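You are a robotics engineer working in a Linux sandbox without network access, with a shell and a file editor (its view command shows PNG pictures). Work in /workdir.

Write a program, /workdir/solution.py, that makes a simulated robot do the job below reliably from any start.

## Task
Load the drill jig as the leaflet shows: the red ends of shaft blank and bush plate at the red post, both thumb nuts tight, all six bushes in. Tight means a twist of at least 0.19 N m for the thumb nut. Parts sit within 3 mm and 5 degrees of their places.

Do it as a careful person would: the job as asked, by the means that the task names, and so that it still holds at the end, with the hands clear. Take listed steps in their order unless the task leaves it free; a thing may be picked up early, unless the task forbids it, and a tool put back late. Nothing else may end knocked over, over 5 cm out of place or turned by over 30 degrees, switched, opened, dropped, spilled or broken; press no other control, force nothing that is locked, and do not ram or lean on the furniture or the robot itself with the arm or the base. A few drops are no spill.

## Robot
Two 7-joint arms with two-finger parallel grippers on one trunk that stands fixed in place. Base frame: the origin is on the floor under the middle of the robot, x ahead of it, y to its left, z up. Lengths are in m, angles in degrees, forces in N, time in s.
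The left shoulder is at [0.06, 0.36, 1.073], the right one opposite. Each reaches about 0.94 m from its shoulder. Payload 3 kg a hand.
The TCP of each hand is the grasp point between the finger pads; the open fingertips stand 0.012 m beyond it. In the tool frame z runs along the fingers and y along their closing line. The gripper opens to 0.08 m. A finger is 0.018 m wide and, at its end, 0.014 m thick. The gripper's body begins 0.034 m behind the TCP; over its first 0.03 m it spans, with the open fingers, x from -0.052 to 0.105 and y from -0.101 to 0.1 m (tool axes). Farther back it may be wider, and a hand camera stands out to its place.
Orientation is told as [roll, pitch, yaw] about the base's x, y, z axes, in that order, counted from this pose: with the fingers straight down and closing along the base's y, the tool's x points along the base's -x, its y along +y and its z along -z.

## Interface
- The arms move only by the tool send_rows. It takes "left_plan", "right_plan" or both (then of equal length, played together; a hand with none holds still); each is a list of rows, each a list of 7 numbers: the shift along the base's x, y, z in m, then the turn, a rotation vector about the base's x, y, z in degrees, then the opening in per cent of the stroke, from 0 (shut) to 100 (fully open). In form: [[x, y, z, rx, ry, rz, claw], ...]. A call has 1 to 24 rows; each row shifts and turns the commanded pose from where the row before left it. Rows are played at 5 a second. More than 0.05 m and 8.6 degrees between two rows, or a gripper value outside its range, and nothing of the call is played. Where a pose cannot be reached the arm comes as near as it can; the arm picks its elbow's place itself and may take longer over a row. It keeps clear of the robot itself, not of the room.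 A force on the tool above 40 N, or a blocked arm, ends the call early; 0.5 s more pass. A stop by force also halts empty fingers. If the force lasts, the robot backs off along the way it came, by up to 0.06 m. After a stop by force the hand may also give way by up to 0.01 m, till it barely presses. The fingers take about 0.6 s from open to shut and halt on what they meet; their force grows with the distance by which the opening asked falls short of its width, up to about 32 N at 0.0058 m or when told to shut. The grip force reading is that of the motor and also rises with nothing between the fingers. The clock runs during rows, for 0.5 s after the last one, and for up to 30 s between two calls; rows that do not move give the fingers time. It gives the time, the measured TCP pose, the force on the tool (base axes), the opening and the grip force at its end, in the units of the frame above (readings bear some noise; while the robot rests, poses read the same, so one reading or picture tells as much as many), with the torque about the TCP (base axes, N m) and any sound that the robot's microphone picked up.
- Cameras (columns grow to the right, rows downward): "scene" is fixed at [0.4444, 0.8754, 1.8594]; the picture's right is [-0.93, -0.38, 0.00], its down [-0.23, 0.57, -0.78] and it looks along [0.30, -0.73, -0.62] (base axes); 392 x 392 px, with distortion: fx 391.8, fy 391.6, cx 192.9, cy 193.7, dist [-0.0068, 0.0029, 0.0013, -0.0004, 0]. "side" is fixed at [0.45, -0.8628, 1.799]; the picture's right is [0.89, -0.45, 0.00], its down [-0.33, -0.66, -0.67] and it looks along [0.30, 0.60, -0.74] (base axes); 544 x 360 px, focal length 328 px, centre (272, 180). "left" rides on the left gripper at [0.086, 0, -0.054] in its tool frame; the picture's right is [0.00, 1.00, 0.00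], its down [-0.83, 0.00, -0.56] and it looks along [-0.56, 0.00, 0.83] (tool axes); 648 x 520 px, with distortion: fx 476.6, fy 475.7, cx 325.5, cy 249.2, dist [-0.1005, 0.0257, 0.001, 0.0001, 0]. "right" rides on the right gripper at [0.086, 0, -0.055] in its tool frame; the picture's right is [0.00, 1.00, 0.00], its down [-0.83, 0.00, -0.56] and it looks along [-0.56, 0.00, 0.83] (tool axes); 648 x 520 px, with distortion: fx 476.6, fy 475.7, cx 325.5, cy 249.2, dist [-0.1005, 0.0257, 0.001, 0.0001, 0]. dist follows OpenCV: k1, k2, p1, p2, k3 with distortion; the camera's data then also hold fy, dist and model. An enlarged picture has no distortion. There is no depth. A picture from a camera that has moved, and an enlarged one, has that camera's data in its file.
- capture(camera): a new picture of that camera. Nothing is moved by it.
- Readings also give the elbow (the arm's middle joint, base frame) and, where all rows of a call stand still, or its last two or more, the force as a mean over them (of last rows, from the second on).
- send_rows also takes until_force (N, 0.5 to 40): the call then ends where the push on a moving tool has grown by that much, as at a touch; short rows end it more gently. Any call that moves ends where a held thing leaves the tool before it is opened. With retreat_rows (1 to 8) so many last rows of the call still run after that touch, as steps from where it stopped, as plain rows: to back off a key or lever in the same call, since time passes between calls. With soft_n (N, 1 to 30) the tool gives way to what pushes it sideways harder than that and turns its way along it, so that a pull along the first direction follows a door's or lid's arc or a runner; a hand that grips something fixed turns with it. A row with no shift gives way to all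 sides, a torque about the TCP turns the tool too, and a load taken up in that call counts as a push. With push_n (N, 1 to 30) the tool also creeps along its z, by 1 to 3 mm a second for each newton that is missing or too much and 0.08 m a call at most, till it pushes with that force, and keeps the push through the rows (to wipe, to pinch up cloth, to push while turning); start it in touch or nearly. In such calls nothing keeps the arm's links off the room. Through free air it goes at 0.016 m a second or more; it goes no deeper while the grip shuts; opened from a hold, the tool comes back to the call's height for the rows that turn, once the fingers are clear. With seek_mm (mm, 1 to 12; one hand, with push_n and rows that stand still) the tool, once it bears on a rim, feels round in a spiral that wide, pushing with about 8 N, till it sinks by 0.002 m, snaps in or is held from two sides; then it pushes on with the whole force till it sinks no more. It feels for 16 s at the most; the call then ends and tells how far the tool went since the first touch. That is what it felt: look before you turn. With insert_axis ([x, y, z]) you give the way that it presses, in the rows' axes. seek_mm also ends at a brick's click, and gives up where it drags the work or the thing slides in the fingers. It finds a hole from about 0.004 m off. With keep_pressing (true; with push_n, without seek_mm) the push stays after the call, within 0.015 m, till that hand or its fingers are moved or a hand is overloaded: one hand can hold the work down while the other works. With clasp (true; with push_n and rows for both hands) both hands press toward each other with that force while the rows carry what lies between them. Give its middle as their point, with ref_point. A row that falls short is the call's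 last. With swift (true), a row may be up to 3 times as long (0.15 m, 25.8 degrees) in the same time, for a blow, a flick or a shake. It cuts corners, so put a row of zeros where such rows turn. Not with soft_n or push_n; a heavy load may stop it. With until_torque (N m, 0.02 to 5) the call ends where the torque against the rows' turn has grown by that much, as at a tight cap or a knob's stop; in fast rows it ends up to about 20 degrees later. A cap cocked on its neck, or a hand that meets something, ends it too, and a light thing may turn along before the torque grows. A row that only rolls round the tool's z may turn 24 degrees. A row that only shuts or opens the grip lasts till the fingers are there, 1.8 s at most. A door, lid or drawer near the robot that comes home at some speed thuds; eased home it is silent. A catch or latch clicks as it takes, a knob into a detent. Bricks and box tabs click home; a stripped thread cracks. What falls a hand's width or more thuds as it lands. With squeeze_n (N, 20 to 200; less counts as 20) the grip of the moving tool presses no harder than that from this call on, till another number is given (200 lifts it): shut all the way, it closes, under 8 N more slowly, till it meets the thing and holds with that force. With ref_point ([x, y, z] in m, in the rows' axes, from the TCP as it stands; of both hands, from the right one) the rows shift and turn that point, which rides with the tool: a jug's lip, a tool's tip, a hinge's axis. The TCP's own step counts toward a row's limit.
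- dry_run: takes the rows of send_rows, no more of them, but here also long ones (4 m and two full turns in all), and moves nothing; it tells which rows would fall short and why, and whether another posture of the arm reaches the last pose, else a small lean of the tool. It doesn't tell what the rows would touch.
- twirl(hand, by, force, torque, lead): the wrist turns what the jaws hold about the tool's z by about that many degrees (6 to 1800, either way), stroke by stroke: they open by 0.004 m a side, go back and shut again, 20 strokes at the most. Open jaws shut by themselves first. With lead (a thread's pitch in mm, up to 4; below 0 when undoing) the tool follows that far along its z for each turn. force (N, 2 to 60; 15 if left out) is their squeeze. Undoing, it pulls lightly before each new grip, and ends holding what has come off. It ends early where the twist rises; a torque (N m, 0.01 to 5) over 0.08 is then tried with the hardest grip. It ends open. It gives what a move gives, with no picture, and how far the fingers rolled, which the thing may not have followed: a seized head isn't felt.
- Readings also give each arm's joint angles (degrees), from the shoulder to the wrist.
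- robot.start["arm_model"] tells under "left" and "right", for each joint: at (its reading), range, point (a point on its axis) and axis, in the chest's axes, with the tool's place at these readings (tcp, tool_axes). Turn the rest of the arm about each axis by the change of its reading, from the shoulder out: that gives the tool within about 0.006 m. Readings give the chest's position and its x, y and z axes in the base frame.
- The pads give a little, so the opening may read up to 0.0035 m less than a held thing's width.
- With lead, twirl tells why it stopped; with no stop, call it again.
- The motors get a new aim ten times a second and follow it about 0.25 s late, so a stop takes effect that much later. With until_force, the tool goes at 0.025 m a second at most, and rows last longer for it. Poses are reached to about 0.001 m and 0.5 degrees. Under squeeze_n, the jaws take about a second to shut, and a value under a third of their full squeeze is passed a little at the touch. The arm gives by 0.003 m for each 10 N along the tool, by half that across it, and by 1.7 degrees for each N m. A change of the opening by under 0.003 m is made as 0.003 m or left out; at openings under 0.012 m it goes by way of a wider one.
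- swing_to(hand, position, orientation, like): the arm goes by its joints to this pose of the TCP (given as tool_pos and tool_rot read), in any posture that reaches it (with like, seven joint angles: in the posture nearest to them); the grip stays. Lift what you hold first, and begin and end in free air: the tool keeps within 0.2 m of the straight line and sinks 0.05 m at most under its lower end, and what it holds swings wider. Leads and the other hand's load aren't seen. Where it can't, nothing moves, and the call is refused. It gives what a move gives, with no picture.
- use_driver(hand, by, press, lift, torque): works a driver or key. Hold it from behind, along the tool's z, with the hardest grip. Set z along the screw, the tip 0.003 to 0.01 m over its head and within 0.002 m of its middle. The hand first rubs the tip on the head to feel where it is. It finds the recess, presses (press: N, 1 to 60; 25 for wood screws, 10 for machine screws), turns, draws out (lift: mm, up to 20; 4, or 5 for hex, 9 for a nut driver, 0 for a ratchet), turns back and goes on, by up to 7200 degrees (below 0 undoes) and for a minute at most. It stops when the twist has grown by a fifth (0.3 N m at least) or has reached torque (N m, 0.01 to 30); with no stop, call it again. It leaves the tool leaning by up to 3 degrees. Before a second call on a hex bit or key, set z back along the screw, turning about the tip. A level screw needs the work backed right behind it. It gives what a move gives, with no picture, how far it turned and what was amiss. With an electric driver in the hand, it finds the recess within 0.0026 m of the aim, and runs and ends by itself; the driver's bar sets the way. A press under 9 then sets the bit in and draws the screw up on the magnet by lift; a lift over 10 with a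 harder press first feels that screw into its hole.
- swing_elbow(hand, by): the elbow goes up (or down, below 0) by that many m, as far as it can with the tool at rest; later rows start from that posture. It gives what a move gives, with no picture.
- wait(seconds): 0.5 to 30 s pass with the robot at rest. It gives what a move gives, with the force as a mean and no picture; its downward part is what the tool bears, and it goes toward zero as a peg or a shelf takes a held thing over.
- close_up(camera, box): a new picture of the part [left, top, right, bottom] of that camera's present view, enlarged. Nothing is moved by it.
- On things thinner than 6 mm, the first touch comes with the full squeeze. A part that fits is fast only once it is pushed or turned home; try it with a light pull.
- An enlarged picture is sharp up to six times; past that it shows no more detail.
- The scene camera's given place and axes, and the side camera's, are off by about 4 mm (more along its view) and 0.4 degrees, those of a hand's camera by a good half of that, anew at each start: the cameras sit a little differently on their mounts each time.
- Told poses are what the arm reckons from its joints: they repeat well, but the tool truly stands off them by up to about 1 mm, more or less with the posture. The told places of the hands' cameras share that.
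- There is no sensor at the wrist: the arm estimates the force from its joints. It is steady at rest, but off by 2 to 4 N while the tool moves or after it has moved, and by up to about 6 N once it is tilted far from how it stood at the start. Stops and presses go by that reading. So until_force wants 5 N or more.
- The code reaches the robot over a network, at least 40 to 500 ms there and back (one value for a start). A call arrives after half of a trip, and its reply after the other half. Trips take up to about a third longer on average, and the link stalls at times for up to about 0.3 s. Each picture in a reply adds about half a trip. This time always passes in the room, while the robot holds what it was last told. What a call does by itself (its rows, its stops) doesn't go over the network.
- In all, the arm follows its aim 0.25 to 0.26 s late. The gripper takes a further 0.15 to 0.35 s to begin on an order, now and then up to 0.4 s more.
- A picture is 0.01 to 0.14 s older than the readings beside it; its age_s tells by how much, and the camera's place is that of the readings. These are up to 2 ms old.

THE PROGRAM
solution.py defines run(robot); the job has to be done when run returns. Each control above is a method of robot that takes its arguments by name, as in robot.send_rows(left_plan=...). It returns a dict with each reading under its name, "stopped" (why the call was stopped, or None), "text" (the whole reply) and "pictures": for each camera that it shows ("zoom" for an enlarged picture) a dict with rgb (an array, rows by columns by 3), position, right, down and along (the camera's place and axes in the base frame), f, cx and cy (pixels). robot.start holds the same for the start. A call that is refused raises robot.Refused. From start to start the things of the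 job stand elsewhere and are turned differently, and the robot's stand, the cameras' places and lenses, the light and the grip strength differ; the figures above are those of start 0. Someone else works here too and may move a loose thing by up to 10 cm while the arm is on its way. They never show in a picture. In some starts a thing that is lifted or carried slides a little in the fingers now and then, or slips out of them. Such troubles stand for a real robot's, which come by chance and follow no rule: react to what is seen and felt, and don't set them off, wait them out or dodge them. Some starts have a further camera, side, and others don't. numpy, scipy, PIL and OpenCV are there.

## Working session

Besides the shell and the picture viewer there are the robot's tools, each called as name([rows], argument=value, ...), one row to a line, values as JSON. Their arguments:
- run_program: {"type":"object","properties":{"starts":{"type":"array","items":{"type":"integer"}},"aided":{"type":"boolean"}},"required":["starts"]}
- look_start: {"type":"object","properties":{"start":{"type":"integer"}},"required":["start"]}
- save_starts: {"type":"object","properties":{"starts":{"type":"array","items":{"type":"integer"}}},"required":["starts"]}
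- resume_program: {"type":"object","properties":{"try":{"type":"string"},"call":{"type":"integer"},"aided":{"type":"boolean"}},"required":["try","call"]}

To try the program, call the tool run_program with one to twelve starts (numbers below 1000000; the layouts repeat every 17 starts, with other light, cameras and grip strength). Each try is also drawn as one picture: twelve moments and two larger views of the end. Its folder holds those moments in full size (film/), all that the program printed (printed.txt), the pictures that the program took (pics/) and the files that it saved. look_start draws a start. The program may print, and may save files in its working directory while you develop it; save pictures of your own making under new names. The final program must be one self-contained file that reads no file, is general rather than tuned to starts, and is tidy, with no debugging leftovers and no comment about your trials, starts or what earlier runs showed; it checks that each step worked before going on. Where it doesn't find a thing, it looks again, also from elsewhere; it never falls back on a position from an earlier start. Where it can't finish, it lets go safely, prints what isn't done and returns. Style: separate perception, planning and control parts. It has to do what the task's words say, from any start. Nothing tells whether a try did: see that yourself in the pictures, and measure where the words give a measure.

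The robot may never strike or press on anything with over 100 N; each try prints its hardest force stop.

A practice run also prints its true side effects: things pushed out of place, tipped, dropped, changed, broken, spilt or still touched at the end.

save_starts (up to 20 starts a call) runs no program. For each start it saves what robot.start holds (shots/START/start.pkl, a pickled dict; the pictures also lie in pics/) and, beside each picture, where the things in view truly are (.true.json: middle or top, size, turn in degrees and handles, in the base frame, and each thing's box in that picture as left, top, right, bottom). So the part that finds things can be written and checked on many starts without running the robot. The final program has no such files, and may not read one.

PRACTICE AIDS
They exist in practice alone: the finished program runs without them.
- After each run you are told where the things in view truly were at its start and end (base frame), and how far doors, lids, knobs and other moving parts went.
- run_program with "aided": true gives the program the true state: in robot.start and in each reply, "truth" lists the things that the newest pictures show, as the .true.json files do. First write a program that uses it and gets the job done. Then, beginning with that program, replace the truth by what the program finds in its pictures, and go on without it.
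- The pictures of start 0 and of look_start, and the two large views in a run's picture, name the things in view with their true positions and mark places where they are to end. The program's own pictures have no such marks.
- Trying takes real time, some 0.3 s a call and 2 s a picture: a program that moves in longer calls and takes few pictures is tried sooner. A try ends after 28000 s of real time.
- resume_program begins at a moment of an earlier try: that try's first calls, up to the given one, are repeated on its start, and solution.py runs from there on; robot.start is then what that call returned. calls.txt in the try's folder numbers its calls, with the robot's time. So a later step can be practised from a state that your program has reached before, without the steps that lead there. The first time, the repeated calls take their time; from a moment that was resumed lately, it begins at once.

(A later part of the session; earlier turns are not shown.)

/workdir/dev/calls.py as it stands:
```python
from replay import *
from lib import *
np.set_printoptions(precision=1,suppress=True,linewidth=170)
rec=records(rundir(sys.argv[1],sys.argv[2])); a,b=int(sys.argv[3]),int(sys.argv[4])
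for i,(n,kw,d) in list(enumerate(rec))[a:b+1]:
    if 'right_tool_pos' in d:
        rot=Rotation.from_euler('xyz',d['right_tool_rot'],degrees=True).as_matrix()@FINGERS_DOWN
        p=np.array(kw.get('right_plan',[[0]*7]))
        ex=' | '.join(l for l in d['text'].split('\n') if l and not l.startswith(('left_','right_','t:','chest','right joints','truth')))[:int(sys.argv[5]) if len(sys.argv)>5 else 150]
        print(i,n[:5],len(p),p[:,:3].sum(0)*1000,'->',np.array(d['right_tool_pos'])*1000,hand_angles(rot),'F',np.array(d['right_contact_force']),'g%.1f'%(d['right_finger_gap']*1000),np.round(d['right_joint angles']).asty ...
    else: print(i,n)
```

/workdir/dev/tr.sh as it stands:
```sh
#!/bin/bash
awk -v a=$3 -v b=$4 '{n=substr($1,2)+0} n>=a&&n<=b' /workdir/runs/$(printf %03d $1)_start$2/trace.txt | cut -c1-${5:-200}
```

run_program(starts=[1,4,13,15,9,10,11,12,16,14,3,5], aided=true)

```text
start 1: the program ran to its end; ended at 1529 s after 543 calls; force stops 0; side effects: none; picture: runs/020_start1/film.png
truly, at the start (base frame, m): vee block middle [0.664, -0.514, 0.815], turned -128.0 degrees; vee block middle [0.766, -0.529, 0.815], turned -3.0 degrees; shaft blank middle [0.574, -0.28, 0.819], turned 90.0 degrees; bush plate middle [0.63, -0.269, 0.806], turned 92.0 degrees; drill bush middle [0.67, 0.003, 0.81], turned 127.0 degrees; drill bush middle [0.608, -0.04, 0.81], turned -65.0 degrees; drill bush middle [0.689, -0.107, 0.807], turned 98.0 degrees; drill bush middle [0.761, -0.093, 0.81], turned 46.0 degrees; drill bush middle [0.781, 0.015, 0.81], turned 13.0 degrees; drill bush middle [0.775, -0.041, 0.81], turned -138.0 degrees; thumb nut middle [0.541, -0.022, 0.807], turned 35.0 degrees; thumb nut middle [0.54, -0.498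, 0.807], turned 178.0 degrees; green plug middle [0.563, 0.071, 0.806], turned -180.0 degrees; red plug middle [0.594, 0.076, 0.806], turned 0.0 degrees; blue plug middle [0.621, 0.071, 0.806], turned -180.0 degrees; yellow plug middle [0.65, 0.076, 0.806], turned -180.0 degrees
truly, at the end (base frame, m): vee block middle [0.722, -0.334, 0.825], turned -90.0 degrees; vee block middle [0.722, -0.218, 0.825], turned -90.0 degrees; shaft blank middle [0.722, -0.28, 0.838], turned -90.0 degrees; bush plate middle [0.722, -0.28, 0.849], turned -90.0 degrees; drill bush middle [0.723, -0.232, 0.855], turned 128.0 degrees; drill bush middle [0.722, -0.352, 0.855], turned 35.0 degrees; drill bush middle [0.722, -0.205, 0.855], turned 59.0 degrees; drill bush middle [0.722, -0.286, 0.855], turned 116.0 degrees; drill bush middle [0.722, -0.259, 0.855], turned -144.0 degrees; drill bush middle [0.722, -0.313, 0.855], turned -48.0 degrees; thumb nut middle [0.722, -0.146, 0.862], turned 10.0 degrees; thumb nut middle [0.722, -0.414, 0.862], turned 145.0 degrees; idle roller middle [0.871, -0.46, 0.85], turned to 0.0 degrees (shut 0.0, open 360.0); power key of the roller stand middle [0.842, -0.46, 0.821], slid to -0.0 (shut 0.0, open 0.002); driven roller middle [0.899, -0.46, 0.85], turned to 0.0 degrees (shut 0.0, open 360.0); reject crate middle [0.92, -0.14, 0.837], turned -90.0 degrees
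truly, parts that move: idle roller turns from 0 (shut) to 360 (open) degrees: 0 at the start, 0 to 0 on the way, 0 at the end; power key of the roller stand slides from 0 (shut) to 2 (open) mm: -0 at the start, -0 to -0 on the way, -0 at the end; driven roller turns from 0 (shut) to 360 (open) degrees: 0 at the start, 0 to 0 on the way, 0 at the end; right bench drawer slides from 0 (shut) to 340 (open) mm: 0 at the start, 0 to 0 on the way, 0 at the end
[367] Setback: the fingers didn't close on the drill bush.
[543] The jig is loaded.

start 4: the program ran to its end; ended at 462 s after 223 calls; force stops 0; side effects: none; picture: runs/020_start4/film.png
truly, at the start (base frame, m): vee block middle [0.746, -0.367, 0.815], turned -52.0 degrees; vee block middle [0.624, -0.418, 0.815], turned -16.0 degrees; shaft blank middle [0.524, -0.23, 0.819], turned 90.0 degrees; bush plate middle [0.566, -0.21, 0.806], turned -88.0 degrees; drill bush middle [0.592, 0.044, 0.808], turned 0.0 degrees; drill bush middle [0.584, -0.026, 0.815], turned -90.0 degrees; drill bush middle [0.738, 0.0, 0.81], turned 12.0 degrees; drill bush middle [0.622, -0.062, 0.807], turned 61.0 degrees; drill bush middle [0.521, -0.002, 0.81], turned 52.0 degrees; drill bush middle [0.679, 0.11, 0.81], turned -44.0 degrees; thumb nut middle [0.504, -0.056, 0.807], turned -77.0 degrees; thumb nut middle [0.57, -0.401, 0.807], turned -113.0 degrees; blue plug middle [0.571, 0.121, 0.806], turned 180.0 degrees; red plug middle [0.544, 0.126, 0.806], turned 0.0 degrees; yellow plug middle [0.6, 0.126, 0.806], turned 180.0 degrees; green plug middle [0.513, 0.121, 0.806], turned 180.0 degrees
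truly, at the end (base frame, m): vee block middle [0.728, -0.318, 0.819], turned -64.0 degrees; vee block middle [0.672, -0.284, 0.825], turned -90.0 degrees; shaft blank middle [0.524, -0.23, 0.819], turned 90.0 degrees; bush plate middle [0.566, -0.21, 0.806], turned -88.0 degrees; drill bush middle [0.592, 0.044, 0.808], turned 0.0 degrees; drill bush middle [0.584, -0.026, 0.815], turned -90.0 degrees; drill bush middle [0.738, 0.0, 0.81], turned 12.0 degrees; drill bush middle [0.697, -0.444, 0.807], turned 55.0 degrees; drill bush middle [0.521, -0.002, 0.81], turned 52.0 degrees; drill bush middle [0.679, 0.11, 0.81], turned -44.0 degrees; thumb nut middle [0.504, -0.056, 0.807], turned -77.0 degrees; thumb nut middle [0.57, -0.401, 0.807], turned -113.0 degrees; blue plug middle [0.571, 0.121, 0.806], turned 180.0 degrees; red plug middle [0.544, 0.126, 0.806], turned 0.0 degrees; yellow plug middle [0.6, 0.126, 0.806], turned 180.0 degrees; green plug middle [0.513, 0.121, 0.806], turned 180.0 degrees
truly, parts that move: power key of the roller stand slides from 0 (shut) to 2 (open) mm: -0 at the start, -0 to -0 on the way, -0 at the end; idle roller turns from 0 (shut) to 360 (open) degrees: 0 at the start, 0 to 0 on the way, 0 at the end; driven roller turns from 0 (shut) to 360 (open) degrees: 0 at the start, 0 to 0 on the way, 0 at the end
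[133] Setback: the vee block slipped out of the fingers.
[222] Stopped: no vee block is to be seen.
[223] Not done: 1 x vee block not in place; 1 x shaft blank not in place; 1 x bush plate not in place; 2 x thumb nut not in place; 6 x drill bush not in place.

start 13: the program ran to its end; ended at 629 s after 269 calls; force stops 0; side effects: none; picture: runs/020_start13/film.png
truly, at the start (base frame, m): vee block middle [0.676, -0.546, 0.815], turned -93.0 degrees; vee block middle [0.634, -0.487, 0.815], turned -29.0 degrees; shaft blank middle [0.474, -0.28, 0.819], turned 90.0 degrees; bush plate middle [0.543, -0.3, 0.806], turned -96.0 degrees; drill bush middle [0.659, 0.06, 0.81], turned 104.0 degrees; drill bush middle [0.568, -0.015, 0.81], turned 115.0 degrees; drill bush middle [0.589, -0.112, 0.81], turned -16.0 degrees; drill bush middle [0.661, -0.031, 0.81], turned 145.0 degrees; drill bush middle [0.692, -0.103, 0.81], turned 17.0 degrees; drill bush middle [0.64, -0.077, 0.807], turned -155.0 degrees; thumb nut middle [0.475, -0.005, 0.807], turned -113.0 degrees; thumb nut middle [0.515, -0.538, 0.807], turned 138.0 degrees; yellow plug middle [0.55, 0.076, 0.806], turned -180.0 degrees; blue plug middle [0.521, 0.071, 0.806], turned -180.0 degrees; red plug middle [0.494, 0.076, 0.806], turned 0.0 degrees; green plug middle [0.463, 0.071, 0.806], turned -180.0 degrees
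truly, at the end (base frame, m): vee block middle [0.622, -0.218, 0.825], turned -90.0 degrees; vee block middle [0.622, -0.334, 0.825], turned -90.0 degrees; shaft blank middle [0.602, -0.279, 0.835], turned -77.0 degrees; bush plate middle [0.542, -0.3, 0.806], turned -96.0 degrees; drill bush middle [0.659, 0.06, 0.81], turned 104.0 degrees; drill bush middle [0.568, -0.015, 0.81], turned 115.0 degrees; drill bush middle [0.589, -0.112, 0.81], turned -16.0 degrees; drill bush middle [0.661, -0.031, 0.81], turned 145.0 degrees; drill bush middle [0.692, -0.103, 0.81], turned 17.0 degrees; drill bush middle [0.603, 0.039, 0.81], turned -27.0 degrees; thumb nut middle [0.475, -0.005, 0.807], turned -113.0 degrees; thumb nut middle [0.515, -0.538, 0.807], turned 138.0 degrees; idle roller middle [0.772, -0.46, 0.85], turned to 0.0 degrees (shut 0.0, open 360.0); power key of the roller stand middle [0.742, -0.46, 0.821], slid to -0.0 (shut 0.0, open 0.002); driven roller middle [0.798, -0.46, 0.85], turned to 0.0 degrees (shut 0.0, open 360.0); reject crate middle [0.82, -0.14, 0.837], turned -90.0 degrees
truly, parts that move: idle roller turns from 0 (shut) to 360 (open) degrees: 0 at the start, 0 to 0 on the way, 0 at the end; power key of the roller stand slides from 0 (shut) to 2 (open) mm: -0 at the start, -0 to -0 on the way, -0 at the end; driven roller turns from 0 (shut) to 360 (open) degrees: 0 at the start, 0 to 0 on the way, 0 at the end
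[88] Setback: the drill bush slipped out of the fingers.
[212] Setback: the shaft blank slipped out of the fingers.
[268] Stopped: no shaft blank is to be seen.
[269] Not done: 1 x shaft blank not in place; 1 x bush plate not in place; 2 x thumb nut not in place; 6 x drill bush not in place.

start 15: the program ran to its end; ended at 1184 s after 428 calls; force stops 0; side effects: none; picture: runs/020_start15/film.png
truly, at the start (base frame, m): vee block middle [0.65, -0.472, 0.815], turned 71.0 degrees; vee block middle [0.531, -0.495, 0.815], turned -6.0 degrees; shaft blank middle [0.474, -0.28, 0.819], turned 90.0 degrees; bush plate middle [0.536, -0.301, 0.806], turned -91.0 degrees; drill bush middle [0.583, -0.122, 0.81], turned 151.0 degrees; drill bush middle [0.503, -0.082, 0.81], turned 38.0 degrees; drill bush middle [0.661, 0.053, 0.81], turned -76.0 degrees; drill bush middle [0.51, 0.021, 0.81], turned 60.0 degrees; drill bush middle [0.667, 0.013, 0.81], turned -84.0 degrees; drill bush middle [0.595, 0.035, 0.81], turned -87.0 degrees; thumb nut middle [0.45, -0.071, 0.807], turned -8.0 degrees; thumb nut middle [0.466, -0.543, 0.807], turned 150.0 degrees; yellow plug middle [0.55, 0.076, 0.806], turned -180.0 degrees; blue plug middle [0.521, 0.071, 0.806], turned -180.0 degrees; red plug middle [0.494, 0.076, 0.806], turned 0.0 degrees; green plug middle [0.463, 0.071, 0.806], turned -180.0 degrees
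truly, at the end (base frame, m): vee block middle [0.622, -0.334, 0.825], turned 90.0 degrees; vee block middle [0.622, -0.218, 0.825], turned -90.0 degrees; shaft blank middle [0.622, -0.281, 0.838], turned -90.0 degrees; bush plate middle [0.622, -0.28, 0.849], turned -90.0 degrees; drill bush middle [0.622, -0.258, 0.855], turned 121.0 degrees; drill bush middle [0.623, -0.205, 0.855], turned 37.0 degrees; drill bush middle [0.622, -0.313, 0.855], turned 67.0 degrees; drill bush middle [0.622, -0.285, 0.855], turned 60.0 degrees; drill bush middle [0.622, -0.352, 0.855], turned -134.0 degrees; drill bush middle [0.622, -0.231, 0.855], turned -46.0 degrees; thumb nut middle [0.622, -0.414, 0.862], turned -41.0 degrees; thumb nut middle [0.622, -0.146, 0.862], turned 122.0 degrees; idle roller middle [0.772, -0.46, 0.85], turned to 0.0 degrees (shut 0.0, open 360.0); power key of the roller stand middle [0.742, -0.46, 0.821], slid to -0.0 (shut 0.0, open 0.002); driven roller middle [0.798, -0.46, 0.85], turned to 0.0 degrees (shut 0.0, open 360.0); reject crate middle [0.82, -0.14, 0.837], turned -90.0 degrees
truly, parts that move: idle roller turns from 0 (shut) to 360 (open) degrees: 0 at the start, 0 to 0 on the way, 0 at the end; power key of the roller stand slides from 0 (shut) to 2 (open) mm: -0 at the start, -0 to -0 on the way, -0 at the end; driven roller turns from 0 (shut) to 360 (open) degrees: 0 at the start, 0 to 0 on the way, 0 at the end; right bench drawer slides from 0 (shut) to 340 (open) mm: 0 at the start, 0 to 0 on the way, 0 at the end
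[428] The jig is loaded.

start 9: the program ran to its end; ended at 1110 s after 398 calls; force stops 0; side effects: none; picture: runs/020_start9/film.png
truly, at the start (base frame, m): vee block middle [0.434, -0.458, 0.815], turned -174.0 degrees; vee block middle [0.495, -0.473, 0.815], turned -172.0 degrees; shaft blank middle [0.424, -0.28, 0.819], turned 90.0 degrees; bush plate middle [0.498, -0.267, 0.806], turned -87.0 degrees; drill bush middle [0.463, 0.02, 0.81], turned -153.0 degrees; drill bush middle [0.484, -0.076, 0.815], turned -90.0 degrees; drill bush middle [0.647, -0.081, 0.81], turned -69.0 degrees; drill bush middle [0.612, 0.023, 0.81], turned -45.0 degrees; drill bush middle [0.418, -0.058, 0.81], turned 150.0 degrees; drill bush middle [0.634, -0.028, 0.81], turned 66.0 degrees; thumb nut middle [0.414, -0.011, 0.807], turned -49.0 degrees; thumb nut middle [0.387, -0.445, 0.807], turned -3.0 degrees; yellow plug middle [0.5, 0.076, 0.806], turned -180.0 degrees; blue plug middle [0.471, 0.071, 0.806], turned -180.0 degrees; red plug middle [0.444, 0.076, 0.806], turned 0.0 degrees; green plug middle [0.413, 0.071, 0.806], turned -180.0 degrees
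truly, at the end (base frame, m): vee block middle [0.572, -0.218, 0.825], turned -90.0 degrees; vee block middle [0.572, -0.334, 0.825], turned -90.0 degrees; shaft blank middle [0.572, -0.28, 0.838], turned -90.0 degrees; bush plate middle [0.572, -0.28, 0.849], turned -90.0 degrees; drill bush middle [0.572, -0.287, 0.855], turned -153.0 degrees; drill bush middle [0.573, -0.205, 0.855], turned -90.0 degrees; drill bush middle [0.573, -0.314, 0.855], turned 31.0 degrees; drill bush middle [0.572, -0.352, 0.855], turned 35.0 degrees; drill bush middle [0.572, -0.232, 0.855], turned 171.0 degrees; drill bush middle [0.572, -0.259, 0.855], turned 176.0 degrees; thumb nut middle [0.572, -0.146, 0.862], turned -77.0 degrees; thumb nut middle [0.572, -0.414, 0.862], turned -34.0 degrees; idle roller middle [0.722, -0.46, 0.85], turned to 0.0 degrees (shut 0.0, open 360.0); power key of the roller stand middle [0.692, -0.46, 0.821], slid to -0.0 (shut 0.0, open 0.002); driven roller middle [0.748, -0.46, 0.85], turned to 0.0 degrees (shut 0.0, open 360.0); reject crate middle [0.77, -0.14, 0.837], turned -90.0 degrees
truly, parts that move: power key of the roller stand slides from 0 (shut) to 2 (open) mm: -0 at the start, -0 to -0 on the way, -0 at the end; idle roller turns from 0 (shut) to 360 (open) degrees: 0 at the start, 0 to 0 on the way, 0 at the end; driven roller turns from 0 (shut) to 360 (open) degrees: 0 at the start, 0 to 0 on the way, 0 at the end; digital scale tare button slides from 0 (shut) to 2 (open) mm: -0 at the start, -0 to -0 on the way, -0 at the end; right bench drawer slides from 0 (shut) to 340 (open) mm: 0 at the start, 0 to 0 on the way, 0 at the end
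[398] The jig is loaded.

start 10: the program ran to its end; ended at 1241 s after 421 calls; force stops 0; side effects: none; picture: runs/020_start10/film.png
truly, at the start (base frame, m): vee block middle [0.481, -0.473, 0.815], turned -8.0 degrees; vee block middle [0.637, -0.429, 0.815], turned -3.0 degrees; shaft blank middle [0.424, -0.23, 0.819], turned 90.0 degrees; bush plate middle [0.487, -0.227, 0.806], turned -91.0 degrees; drill bush middle [0.436, 0.049, 0.81], turned 108.0 degrees; drill bush middle [0.482, 0.068, 0.81], turned -106.0 degrees; drill bush middle [0.547, 0.089, 0.81], turned -8.0 degrees; drill bush middle [0.605, 0.015, 0.81], turned -177.0 degrees; drill bush middle [0.641, -0.175, 0.81], turned 10.0 degrees; drill bush middle [0.606, 0.063, 0.81], turned -110.0 degrees; thumb nut middle [0.423, -0.041, 0.807], turned -33.0 degrees; thumb nut middle [0.451, -0.41, 0.807], turned -7.0 degrees; idle roller middle [0.722, -0.41, 0.85], turned to 0.0 degrees (shut 0.0, open 360.0); power key of the roller stand middle [0.692, -0.41, 0.821], slid to -0.0 (shut 0.0, open 0.002); driven roller middle [0.748, -0.41, 0.85], turned to 0.0 degrees (shut 0.0, open 360.0); green plug middle [0.413, 0.121, 0.806], turned -180.0 degrees
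truly, at the end (base frame, m): vee block middle [0.572, -0.168, 0.825], turned -90.0 degrees; vee block middle [0.572, -0.284, 0.825], turned 90.0 degrees; shaft blank middle [0.572, -0.229, 0.838], turned -90.0 degrees; bush plate middle [0.572, -0.23, 0.849], turned -90.0 degrees; drill bush middle [0.573, -0.301, 0.855], turned 79.0 degrees; drill bush middle [0.572, -0.155, 0.855], turned -146.0 degrees; drill bush middle [0.572, -0.181, 0.855], turned 42.0 degrees; drill bush middle [0.572, -0.263, 0.855], turned 173.0 degrees; drill bush middle [0.572, -0.209, 0.855], turned 116.0 degrees; drill bush middle [0.572, -0.235, 0.855], turned -160.0 degrees; thumb nut middle [0.572, -0.096, 0.862], turned -87.0 degrees; thumb nut middle [0.572, -0.364, 0.862], turned -31.0 degrees; idle roller middle [0.722, -0.41, 0.85], turned to 0.0 degrees (shut 0.0, open 360.0); power key of the roller stand middle [0.692, -0.41, 0.821], slid to -0.0 (shut 0.0, open 0.002); driven roller middle [0.748, -0.41, 0.85], turned to 0.0 degrees (shut 0.0, open 360.0); reject crate middle [0.77, -0.09, 0.837], turned -90.0 degrees
truly, parts that move: idle roller turns from 0 (shut) to 360 (open) degrees: 0 at the start, 0 to 0 on the way, 0 at the end; power key of the roller stand slides from 0 (shut) to 2 (open) mm: -0 at the start, -0 to -0 on the way, -0 at the end; driven roller turns from 0 (shut) to 360 (open) degrees: 0 at the start, 0 to 0 on the way, 0 at the end; right bench drawer slides from 0 (shut) to 340 (open) mm: 0 at the start, 0 to 0 on the way, 0 at the end
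[76] Setback: the vee block is no longer there.
[421] The jig is loaded.

start 11: the program ran to its end; ended at 511 s after 199 calls; force stops 0; side effects: none; picture: runs/020_start11/film.png
truly, at the start (base frame, m): vee block middle [0.522, -0.506, 0.815], turned 17.0 degrees; vee block middle [0.708, -0.437, 0.815], turned 48.0 degrees; shaft blank middle [0.524, -0.23, 0.819], turned 90.0 degrees; bush plate middle [0.587, -0.216, 0.806], turned -84.0 degrees; drill bush middle [0.505, -0.018, 0.81], turned 175.0 degrees; drill bush middle [0.722, 0.024, 0.81], turned -25.0 degrees; drill bush middle [0.744, 0.095, 0.81], turned -123.0 degrees; drill bush middle [0.62, -0.026, 0.815], turned -90.0 degrees; drill bush middle [0.65, 0.076, 0.81], turned 135.0 degrees; drill bush middle [0.661, -0.059, 0.81], turned 25.0 degrees; thumb nut middle [0.515, 0.03, 0.807], turned 19.0 degrees; thumb nut middle [0.643, -0.493, 0.807], turned 36.0 degrees; yellow plug middle [0.6, 0.126, 0.806], turned -180.0 degrees; blue plug middle [0.571, 0.121, 0.806], turned -180.0 degrees; red plug middle [0.544, 0.126, 0.806], turned 0.0 degrees; green plug middle [0.513, 0.121, 0.806], turned -180.0 degrees
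truly, at the end (base frame, m): vee block middle [0.666, -0.187, 0.831], turned 86.0 degrees; vee block middle [0.672, -0.284, 0.825], turned 90.0 degrees; shaft blank middle [0.524, -0.23, 0.819], turned 90.0 degrees; bush plate middle [0.587, -0.216, 0.806], turned -84.0 degrees; drill bush middle [0.505, -0.018, 0.81], turned 175.0 degrees; drill bush middle [0.722, 0.024, 0.81], turned -25.0 degrees; drill bush middle [0.744, 0.095, 0.81], turned -123.0 degrees; drill bush middle [0.62, -0.026, 0.815], turned -90.0 degrees; drill bush middle [0.65, 0.076, 0.81], turned 135.0 degrees; drill bush middle [0.661, -0.059, 0.81], turned 25.0 degrees; thumb nut middle [0.515, 0.03, 0.807], turned 19.0 degrees; thumb nut middle [0.643, -0.493, 0.807], turned 36.0 degrees; blue plug middle [0.571, 0.121, 0.806], turned -180.0 degrees; red plug middle [0.544, 0.126, 0.806], turned 0.0 degrees; green plug middle [0.513, 0.121, 0.806], turned -180.0 degrees; yellow plug middle [0.6, 0.126, 0.806], turned -180.0 degrees
truly, parts that move: power key of the roller stand slides from 0 (shut) to 2 (open) mm: -0 at the start, -0 to -0 on the way, -0 at the end; idle roller turns from 0 (shut) to 360 (open) degrees: 0 at the start, 0 to 0 on the way, 0 at the end; driven roller turns from 0 (shut) to 360 (open) degrees: 0 at the start, 0 to 0 on the way, 0 at the end; right bench drawer slides from 0 (shut) to 340 (open) mm: 0 at the start, 0 to 0 on the way, 0 at the end
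[114] Setback: the vee block slipped out of the fingers.
[198] Stopped: no vee block is to be seen.
[199] Not done: 1 x vee block not in place; 1 x shaft blank not in place; 1 x bush plate not in place; 2 x thumb nut not in place; 6 x drill bush not in place.

start 12: the program ran to its end; ended at 1213 s after 440 calls; force stops 0; side effects: none; picture: runs/020_start12/film.png
truly, at the start (base frame, m): vee block middle [0.563, -0.548, 0.815], turned -22.0 degrees; vee block middle [0.637, -0.631, 0.815], turned 138.0 degrees; shaft blank middle [0.524, -0.33, 0.819], turned 90.0 degrees; bush plate middle [0.588, -0.33, 0.806], turned 90.0 degrees; drill bush middle [0.658, -0.058, 0.81], turned 129.0 degrees; drill bush middle [0.539, -0.054, 0.81], turned -39.0 degrees; drill bush middle [0.68, -0.097, 0.81], turned 25.0 degrees; drill bush middle [0.557, -0.116, 0.81], turned 12.0 degrees; drill bush middle [0.73, -0.052, 0.81], turned -14.0 degrees; drill bush middle [0.743, -0.176, 0.81], turned 116.0 degrees; thumb nut middle [0.527, -0.156, 0.807], turned 17.0 degrees; thumb nut middle [0.521, -0.491, 0.807], turned 58.0 degrees; blue plug middle [0.571, 0.021, 0.806], turned 180.0 degrees; red plug middle [0.544, 0.026, 0.806], turned 0.0 degrees; yellow plug middle [0.6, 0.026, 0.806], turned 180.0 degrees; green plug middle [0.513, 0.021, 0.806], turned 180.0 degrees
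truly, at the end (base frame, m): vee block middle [0.672, -0.268, 0.825], turned -90.0 degrees; vee block middle [0.672, -0.384, 0.825], turned 90.0 degrees; shaft blank middle [0.672, -0.33, 0.838], turned -90.0 degrees; bush plate middle [0.672, -0.33, 0.849], turned -90.0 degrees; drill bush middle [0.672, -0.363, 0.855], turned 20.0 degrees; drill bush middle [0.673, -0.256, 0.855], turned -50.0 degrees; drill bush middle [0.673, -0.402, 0.855], turned 65.0 degrees; drill bush middle [0.673, -0.282, 0.855], turned 81.0 degrees; drill bush middle [0.672, -0.337, 0.855], turned -95.0 degrees; drill bush middle [0.672, -0.31, 0.855], turned 27.0 degrees; thumb nut middle [0.672, -0.464, 0.862], turned -12.0 degrees; thumb nut middle [0.672, -0.196, 0.862], turned 31.0 degrees; idle roller middle [0.821, -0.51, 0.85], turned to 0.0 degrees (shut 0.0, open 360.0); driven roller middle [0.848, -0.51, 0.85], turned to 0.0 degrees (shut 0.0, open 360.0); reject crate middle [0.87, -0.19, 0.837], turned -90.0 degrees
truly, parts that move: idle roller turns from 0 (shut) to 360 (open) degrees: 0 at the start, 0 to 0 on the way, 0 at the end; driven roller turns from 0 (shut) to 360 (open) degrees: 0 at the start, 0 to 0 on the way, 0 at the end; power key of the roller stand slides from 0 (shut) to 2 (open) mm: -0 at the start, -0 to -0 on the way, -0 at the end
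[79] Setback: the vee block is no longer there.
[440] The jig is loaded.

start 16: the program ran to its end; ended at 1051 s after 373 calls; force stops 0; side effects: none; picture: runs/020_start16/film.png
truly, at the start (base frame, m): vee block middle [0.574, -0.477, 0.815], turned 83.0 degrees; vee block middle [0.781, -0.428, 0.815], turned -134.0 degrees; shaft blank middle [0.574, -0.23, 0.819], turned 90.0 degrees; bush plate middle [0.632, -0.327, 0.806], turned -89.0 degrees; drill bush middle [0.672, -0.052, 0.81], turned 44.0 degrees; drill bush middle [0.599, 0.066, 0.81], turned -53.0 degrees; drill bush middle [0.754, 0.091, 0.81], turned -78.0 degrees; drill bush middle [0.688, 0.057, 0.81], turned 79.0 degrees; drill bush middle [0.761, -0.021, 0.81], turned 114.0 degrees; drill bush middle [0.637, 0.075, 0.81], turned -5.0 degrees; thumb nut middle [0.562, -0.028, 0.807], turned -81.0 degrees; thumb nut middle [0.547, -0.407, 0.807], turned -134.0 degrees
truly, at the end (base frame, m): vee block middle [0.722, -0.168, 0.825], turned 90.0 degrees; vee block middle [0.722, -0.284, 0.825], turned -90.0 degrees; shaft blank middle [0.722, -0.229, 0.838], turned -90.0 degrees; bush plate middle [0.722, -0.23, 0.849], turned -90.0 degrees; drill bush middle [0.722, -0.156, 0.855], turned -47.0 degrees; drill bush middle [0.721, -0.236, 0.855], turned -50.0 degrees; drill bush middle [0.721, -0.303, 0.855], turned -167.0 degrees; drill bush middle [0.722, -0.263, 0.855], turned 81.0 degrees; drill bush middle [0.722, -0.21, 0.855], turned 95.0 degrees; drill bush middle [0.722, -0.182, 0.855], turned 14.0 degrees; thumb nut middle [0.722, -0.364, 0.862], turned -110.0 degrees; thumb nut middle [0.722, -0.096, 0.862], turned -163.0 degrees; idle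 roller middle [0.871, -0.41, 0.85], turned to 0.0 degrees (shut 0.0, open 360.0); power key of the roller stand middle [0.842, -0.41, 0.821], slid to -0.0 (shut 0.0, open 0.002); driven roller middle [0.898, -0.41, 0.85], turned to 0.0 degrees (shut 0.0, open 360.0); reject crate middle [0.92, -0.09, 0.837], turned -90.0 degrees
truly, parts that move: idle roller turns from 0 (shut) to 360 (open) degrees: 0 at the start, 0 to 0 on the way, 0 at the end; power key of the roller stand slides from 0 (shut) to 2 (open) mm: -0 at the start, -0 to -0 on the way, -0 at the end; driven roller turns from 0 (shut) to 360 (open) degrees: 0 at the start, 0 to 0 on the way, 0 at the end; right bench drawer slides from 0 (shut) to 340 (open) mm: 0 at the start, 0 to 0 on the way, 0 at the end
[373] The jig is loaded.

start 14: the program ran to its end; ended at 1269 s after 415 calls; force stops 0; side effects: none; picture: runs/020_start14/film.png
truly, at the start (base frame, m): vee block middle [0.54, -0.519, 0.815], turned -83.0 degrees; vee block middle [0.683, -0.546, 0.815], turned 143.0 degrees; shaft blank middle [0.474, -0.28, 0.819], turned 90.0 degrees; bush plate middle [0.538, -0.28, 0.806], turned -88.0 degrees; drill bush middle [0.577, 0.018, 0.81], turned 141.0 degrees; drill bush middle [0.532, -0.115, 0.808], turned -177.0 degrees; drill bush middle [0.452, -0.001, 0.81], turned 65.0 degrees; drill bush middle [0.622, -0.105, 0.808], turned 179.0 degrees; drill bush middle [0.661, -0.017, 0.81], turned 109.0 degrees; drill bush middle [0.658, 0.029, 0.81], turned 35.0 degrees; thumb nut middle [0.472, -0.068, 0.807], turned 42.0 degrees; thumb nut middle [0.476, -0.448, 0.807], turned -67.0 degrees; green plug middle [0.463, 0.071, 0.806], turned -180.0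 degrees; red plug middle [0.494, 0.076, 0.806], turned 0.0 degrees; blue plug middle [0.521, 0.071, 0.806], turned -180.0 degrees; yellow plug middle [0.55, 0.076, 0.806], turned -180.0 degrees
truly, at the end (base frame, m): vee block middle [0.622, -0.334, 0.825], turned -90.0 degrees; vee block middle [0.622, -0.218, 0.825], turned 90.0 degrees; shaft blank middle [0.622, -0.281, 0.838], turned -90.0 degrees; bush plate middle [0.622, -0.28, 0.849], turned -90.0 degrees; drill bush middle [0.622, -0.313, 0.855], turned 140.0 degrees; drill bush middle [0.622, -0.26, 0.855], turned -121.0 degrees; drill bush middle [0.623, -0.232, 0.855], turned 84.0 degrees; drill bush middle [0.622, -0.205, 0.855], turned 48.0 degrees; drill bush middle [0.623, -0.286, 0.855], turned 179.0 degrees; drill bush middle [0.623, -0.352, 0.855], turned 125.0 degrees; thumb nut middle [0.622, -0.146, 0.862], turned 16.0 degrees; thumb nut middle [0.622, -0.414, 0.862], turned -98.0 degrees; idle roller middle [0.772, -0.46, 0.85], turned to 0.0 degrees (shut 0.0, open 360.0); driven roller middle [0.798, -0.46, 0.85], turned to 0.0 degrees (shut 0.0, open 360.0); reject crate middle [0.82, -0.14, 0.837], turned -90.0 degrees
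truly, parts that move: power key of the roller stand slides from 0 (shut) to 2 (open) mm: -0 at the start, -0 to -0 on the way, -0 at the end; idle roller turns from 0 (shut) to 360 (open) degrees: 0 at the start, 0 to 0 on the way, 0 at the end; driven roller turns from 0 (shut) to 360 (open) degrees: 0 at the start, 0 to 0 on the way, 0 at the end; right bench drawer slides from 0 (shut) to 340 (open) mm: 0 at the start, 0 to 0 on the way, 0 at the end; digital scale tare button slides from 0 (shut) to 2 (open) mm: -0 at the start, -0 to -0 on the way, -0 at the end
[415] The jig is loaded.

start 3: the program ran to its end; ended at 2809 s after 1100 calls; force stops 0; side effects: none; picture: runs/020_start3/film.png
truly, at the start (base frame, m): vee block middle [0.733, -0.267, 0.815], turned -25.0 degrees; vee block middle [0.586, -0.53, 0.815], turned 135.0 degrees; shaft blank middle [0.524, -0.28, 0.819], turned 90.0 degrees; bush plate middle [0.577, -0.278, 0.806], turned -88.0 degrees; drill bush middle [0.584, -0.04, 0.815], turned -90.0 degrees; drill bush middle [0.584, -0.076, 0.815], turned -90.0 degrees; drill bush middle [0.744, 0.007, 0.81], turned -125.0 degrees; drill bush middle [0.695, -0.034, 0.808], turned -93.0 degrees; drill bush middle [0.702, -0.106, 0.808], turned -8.0 degrees; drill bush middle [0.634, 0.03, 0.81], turned 32.0 degrees; thumb nut middle [0.51, 0.007, 0.807], turned 46.0 degrees; thumb nut middle [0.497, -0.481, 0.807], turned -141.0 degrees; power key of the roller stand middle [0.792, -0.46, 0.821], slid to -0.0 (shut 0.0, open 0.002); idle roller middle [0.822, -0.46, 0.85], turned to 0.0 degrees (shut 0.0, open 360.0); green plug middle [0.513, 0.071, 0.806], turned -180.0 degrees; driven roller middle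 [0.848, -0.46, 0.85], turned to 0.0 degrees (shut 0.0, open 360.0)
truly, at the end (base frame, m): vee block middle [0.672, -0.334, 0.825], turned -90.0 degrees; vee block middle [0.672, -0.218, 0.825], turned 90.0 degrees; shaft blank middle [0.672, -0.279, 0.838], turned -90.0 degrees; bush plate middle [0.672, -0.28, 0.849], turned -90.0 degrees; drill bush middle [0.672, -0.232, 0.855], turned -70.0 degrees; drill bush middle [0.672, -0.259, 0.855], turned -91.0 degrees; drill bush middle [0.672, -0.352, 0.855], turned -25.0 degrees; drill bush middle [0.672, -0.205, 0.855], turned -121.0 degrees; drill bush middle [0.606, -0.161, 0.808], turned -3.0 degrees; drill bush middle [0.672, -0.314, 0.855], turned -8.0 degrees; thumb nut middle [0.672, -0.146, 0.862], turned 14.0 degrees; thumb nut middle [0.672, -0.414, 0.862], turned -171.0 degrees; blue plug middle [0.571, 0.071, 0.806], turned 180.0 degrees; green plug middle [0.513, 0.071, 0.806], turned -180.0 degrees; red plug middle [0.544, 0.076, 0.806], turned 0.0 degrees; yellow plug middle [0.6, 0.076, 0.806], turned -180.0 degrees
truly, parts that move: power key of the roller stand slides from 0 (shut) to 2 (open) mm: -0 at the start, -0 to -0 on the way, -0 at the end; idle roller turns from 0 (shut) to 360 (open) degrees: 0 at the start, 0 to 0 on the way, 0 at the end; driven roller turns from 0 (shut) to 360 (open) degrees: 0 at the start, 0 to 0 on the way, 0 at the end; right bench drawer slides from 0 (shut) to 340 (open) mm: 0 at the start, 0 to 0 on the way, 0 at the end
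[330] Setback: the fingers didn't close on the drill bush.
[376] Setback: the drill bush is no longer there.
[487] Setback: the drill bush is no longer there.
[501] Setback: the hand met something over the drill bush.
[515] Setback: the drill bush is no longer there.
[528] Setback: the hand met something over the drill bush.
[660] Setback: the hand met something over the drill bush.
[717] Setback: the hand met something over the drill bush.
[845] Setback: the hand met something over the drill bush.
[911] Setback: the hand met something over the drill bush.
[984] Setback: the hand has no room at the drill bush.
[1094] Setback: the fingers didn't close on the drill bush.
[1099] Stopped: too many attempts at the drill bush have failed.
[1100] Not done: 1 x drill bush not in place.

start 5: the program ran to its end; ended at 1204 s after 432 calls; force stops 0; side effects: none; picture: runs/020_start5/film.png
truly, at the start (base frame, m): vee block middle [0.565, -0.524, 0.815], turned 77.0 degrees; vee block middle [0.492, -0.547, 0.815], turned 76.0 degrees; shaft blank middle [0.474, -0.28, 0.819], turned 90.0 degrees; bush plate middle [0.531, -0.3, 0.806], turned -92.0 degrees; drill bush middle [0.467, -0.043, 0.81], turned 22.0 degrees; drill bush middle [0.486, -0.003, 0.81], turned 150.0 degrees; drill bush middle [0.669, 0.04, 0.81], turned 143.0 degrees; drill bush middle [0.689, -0.072, 0.81], turned -145.0 degrees; drill bush middle [0.628, 0.022, 0.81], turned -51.0 degrees; drill bush middle [0.688, -0.211, 0.81], turned -61.0 degrees; thumb nut middle [0.489, -0.116, 0.807], turned 158.0 degrees; thumb nut middle [0.445, -0.493, 0.807], turned 20.0 degrees; yellow plug middle [0.55, 0.076, 0.806], turned -180.0 degrees; blue plug middle [0.521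, 0.071, 0.806], turned -180.0 degrees; red plug middle [0.494, 0.076, 0.806], turned 0.0 degrees; green plug middle [0.463, 0.071, 0.806], turned -180.0 degrees
truly, at the end (base frame, m): vee block middle [0.622, -0.334, 0.825], turned 90.0 degrees; vee block middle [0.622, -0.218, 0.825], turned 90.0 degrees; shaft blank middle [0.622, -0.28, 0.838], turned -90.0 degrees; bush plate middle [0.622, -0.28, 0.849], turned -90.0 degrees; drill bush middle [0.621, -0.259, 0.855], turned 4.0 degrees; drill bush middle [0.622, -0.231, 0.855], turned 140.0 degrees; drill bush middle [0.622, -0.205, 0.855], turned -50.0 degrees; drill bush middle [0.622, -0.312, 0.855], turned 124.0 degrees; drill bush middle [0.621, -0.351, 0.855], turned -111.0 degrees; drill bush middle [0.622, -0.285, 0.855], turned -141.0 degrees; thumb nut middle [0.622, -0.414, 0.862], turned 126.0 degrees; thumb nut middle [0.622, -0.146, 0.862], turned -12.0 degrees; idle roller middle [0.772, -0.46, 0.85], turned to 0.0 degrees (shut 0.0, open 360.0); power key of the roller stand middle [0.742, -0.46, 0.821], slid to -0.0 (shut 0.0, open 0.002); driven roller middle [0.798, -0.46, 0.85], turned to 0.0 degrees (shut 0.0, open 360.0); reject crate middle [0.82, -0.14, 0.837], turned -90.0 degrees
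truly, parts that move: idle roller turns from 0 (shut) to 360 (open) degrees: 0 at the start, 0 to 0 on the way, 0 at the end; power key of the roller stand slides from 0 (shut) to 2 (open) mm: -0 at the start, -0 to -0 on the way, -0 at the end; driven roller turns from 0 (shut) to 360 (open) degrees: 0 at the start, 0 to 0 on the way, 0 at the end; right bench drawer slides from 0 (shut) to 340 (open) mm: 0 at the start, 0 to 0 on the way, 0 at the end
[432] The jig is loaded.
```

```bash
cd /workdir/dev; for s in 4 11 13; do ./tr.sh 20 $s 0 2000 200 | grep -B3 -A4 "slipped" | cut -c1-210; echo; done; python3 calls.py 20 4 131 133 40 | cut -c1-150;  python3 calls.py 20 11 112 114 40| cut -c1-150; python3 calls.py 20 13 210 212 40| cut -c1-150; python3 calls.py 20 13 86 88 40| cut -c1-150
```

```text
[123 p44 271s] again 1 vee block [ 745.8 -367.   815.3] up 1.00 s0.97 err [-0.2  0.   0.3] tilt 0 yaw -52.0
[132 p45 284s] take gap 30.0 hold [-5.5 -0.  32.7] [-90.   0. 180.] joints [ -7.9  37.9   8.2  95.7  -6.9  46.9 -35.1] 
[133 p45 286s] send_rows {} stopped in row 7 : the held thing left the tool;  z 884.2
[133 p45 286s] ## Setback: the vee block slipped out of the fingers.
[138 p47 294s] recognise vee block guess [ 712.5 -276.6  866.5] -> None 
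[174 p62 358s] recognise vee block guess [ 728.1 -317.8  814.1] -> None 
[178 p64 365s] recognise vee block guess [482.1  90.2 814.1] -> None 
[182 p66 372s] recognise vee block guess [598.1  12.2 814.1] -> None 

[104 p40 271s] again 1 vee block [ 521.6 -506.2  815.2] up 1.00 s0.98 err [-0.4 -0.2  0.2] tilt 0 yaw 17.0
[113 p41 288s] take gap 29.9 hold [-0.4 -0.  32.3] [-90.    0.  179.9] joints [ -44.6   12.2   25.8  140.4  -10.9   29.1 -117. ] 
[114 p41 293s] send_rows {} stopped in row 20 : the held thing left the tool;  z 880.9
[114 p41 293s] ## Setback: the vee block slipped out of the fingers.
[121 p43 309s] recognise vee block guess [ 671.9 -169.2  863.6] -> None 
[155 p58 389s] recognise vee block guess [ 479.5 -419.9  813.9] -> None 
[159 p60 399s] recognise vee block guess [483.5  98.1 813.9] -> None 
[163 p62 408s] recognise vee block guess [595.5 -13.9 813.9] -> None 

[78 p37 190s] again 1 drill bush [641.1 -76.9 805.9] up 0.36 s0.81 err [ 1.1  0.1 -1.1] tilt 69 yaw -155.0
[87 p38 204s] take gap 15.1 hold [ 4.7  0.  16.7] [-180.  -52. -180.] joints [ 6.5 44.  21.9 88.8 -8.7 65.4 29.3] 
[88 p38 208s] send_rows {} stopped in row 13 : the held thing left the tool;  z 897.5
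[88 p38 208s] ## Setback: the drill bush slipped out of the fingers.
[93 p40 214s] recognise drill bush guess [ 624.1 -239.8  886.5] -> None 
[128 p55 295s] recognise drill bush guess [ 697.8 -257.7  809.2] -> drill bush [ 699.5 -258.9  809.3] up -1.00 s0.73 err [ 0.5  0.1 -0.7] tilt 180 yaw -57.0 
[128 p55 295s] PLAN drill bush [ 699.5 -258.9  809.3] up -1.00 s0.73 err [ 0.5  0.1 -0.7] tilt 180 yaw -57.0 :: c39.4 g5.3 sw0 firm 0 seat None room4 sh0 pick [-178.   13.   -0.] place [-148.   13.   
[132 p56 334s] again 1 drill bush [ 702.4 -259.2  809.3] up -1.00 s0.03 err [ 3.4 -0.2 -0.7] tilt 180 yaw -57.0
--
[201 p70 487s] again 1 shaft blank [ 473.8 -280.   819.4] up 1.00 s0.94 err [-0.2  0.   0.4] tilt 0 yaw 90.0
[210 p71 500s] take gap 9.2 hold [11.9 -0.   4.4] [180.   -0.4 180. ] joints [-15.6   5.4  27.1 151.9  -5.1  23.4 -73.7] 
[212 p71 508s] send_rows {} stopped in row 11 : the held thing left the tool;  z 888.7
[212 p71 508s] ## Setback: the shaft blank slipped out of the fingers.
[241 p84 553s] recognise shaft blank guess [ 739.8 -397.7  818.2] -> None 
[241 p84 553s] recognise shaft blank guess [ 597.8 -301.7  818.2] -> None 
[241 p84 553s] recognise shaft blank guess [643.8 -37.7 818.2] -> None 
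[241 p84 553s] recognise shaft blank guess [731.8  94.3 818.2] -> None 

131 send_ 3 [0. 0. 0.] -> [ 742.2 -370.7  832.5] [38.4  0.  -0.1] F [ 1.2  2.7 -0.2] g30.0 [ -8  41   8  95  -7  44 -35] 
132 send_ 6 [ 0.  0. 30.] -> [ 741.9 -369.9  862.6] [38.4  0.   0. ] F [ 0.1  0.4 -2.9] g30.0 [ -8  38   8  96  -7  47 -35] 
133 send_ 14 [-75.3 202.    0.6] -> [ 707.3 -278.6  884.2] [21.1 -0.2 -0.1] F [-0.5 -0.2  1. ] g0.0 [  1  31   7 104  -5  45 -11] stopped in row 7 (ri
112 send_ 3 [0. 0. 0.] -> [ 522.1 -506.4  832.4] [107.1  -0.1   0.1] F [3.2 0.5 0.4] g29.9 [ -43   17   23  140  -16   25 -114] 
113 send_ 6 [ 0.  0. 30.] -> [ 521.7 -506.4  862.3] [107.1  -0.1   0.1] F [3.1 1.  0. ] g29.9 [ -45   12   26  140  -11   29 -117] 
114 send_ 21 [150.3 338.   -0.1] -> [ 672.4 -169.2  880.9] [-179.9   -0.2   -0.1] F [2.3 0.  1.4] g0.0 [ -19   37   40  105  -31   49 -144] stopped in
210 send_ 6 [ 0.  0. 30.] -> [ 473.2 -267.8  853.5] [89.7 -0.4  0.2] F [ 0.1  1.1 -2.2] g9.2 [-16   5  27 152  -5  23 -74] 
211 send_ 18 [ 80.1 -12.8  35.4] -> [ 553.6 -280.8  889.1] [-7.1 -0.4  0.1] F [-1.1 -1.2 -1.2] g9.2 [-10  10  19 138  -6  33  20] 
212 send_ 17 [ 67.8 -10.8 -24.9] -> [ 618.6 -291.5  888.7] [-85.8  -0.5   0.1] F [-1.1 -0.3  0.7] g0.0 [ -2  18  10 125  -6  38  97] stopped in row 11
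86 send_ 3 [0. 0. 0.] -> [641.8 -76.6 815.5] [ 0.1 17.   0.1] F [ 0.2  0.  -0.6] g15.1 [  7  47  21  88 -10  63  30] 
87 send_ 6 [ 0.  0. 30.] -> [641.9 -77.2 845.9] [ 0.1 17.   0.1] F [ 0.6 -1.1 -2.7] g15.1 [ 6 44 22 89 -9 65 29] 
88 send_ 17 [ -28.7 -261.2   51.9] -> [ 624.2 -239.8  897.5] [-30.8  17.    0. ] F [-0.6  0.  -2. ] g0.0 [ -6  25  17 110   4  58  38] stopped in row 
```

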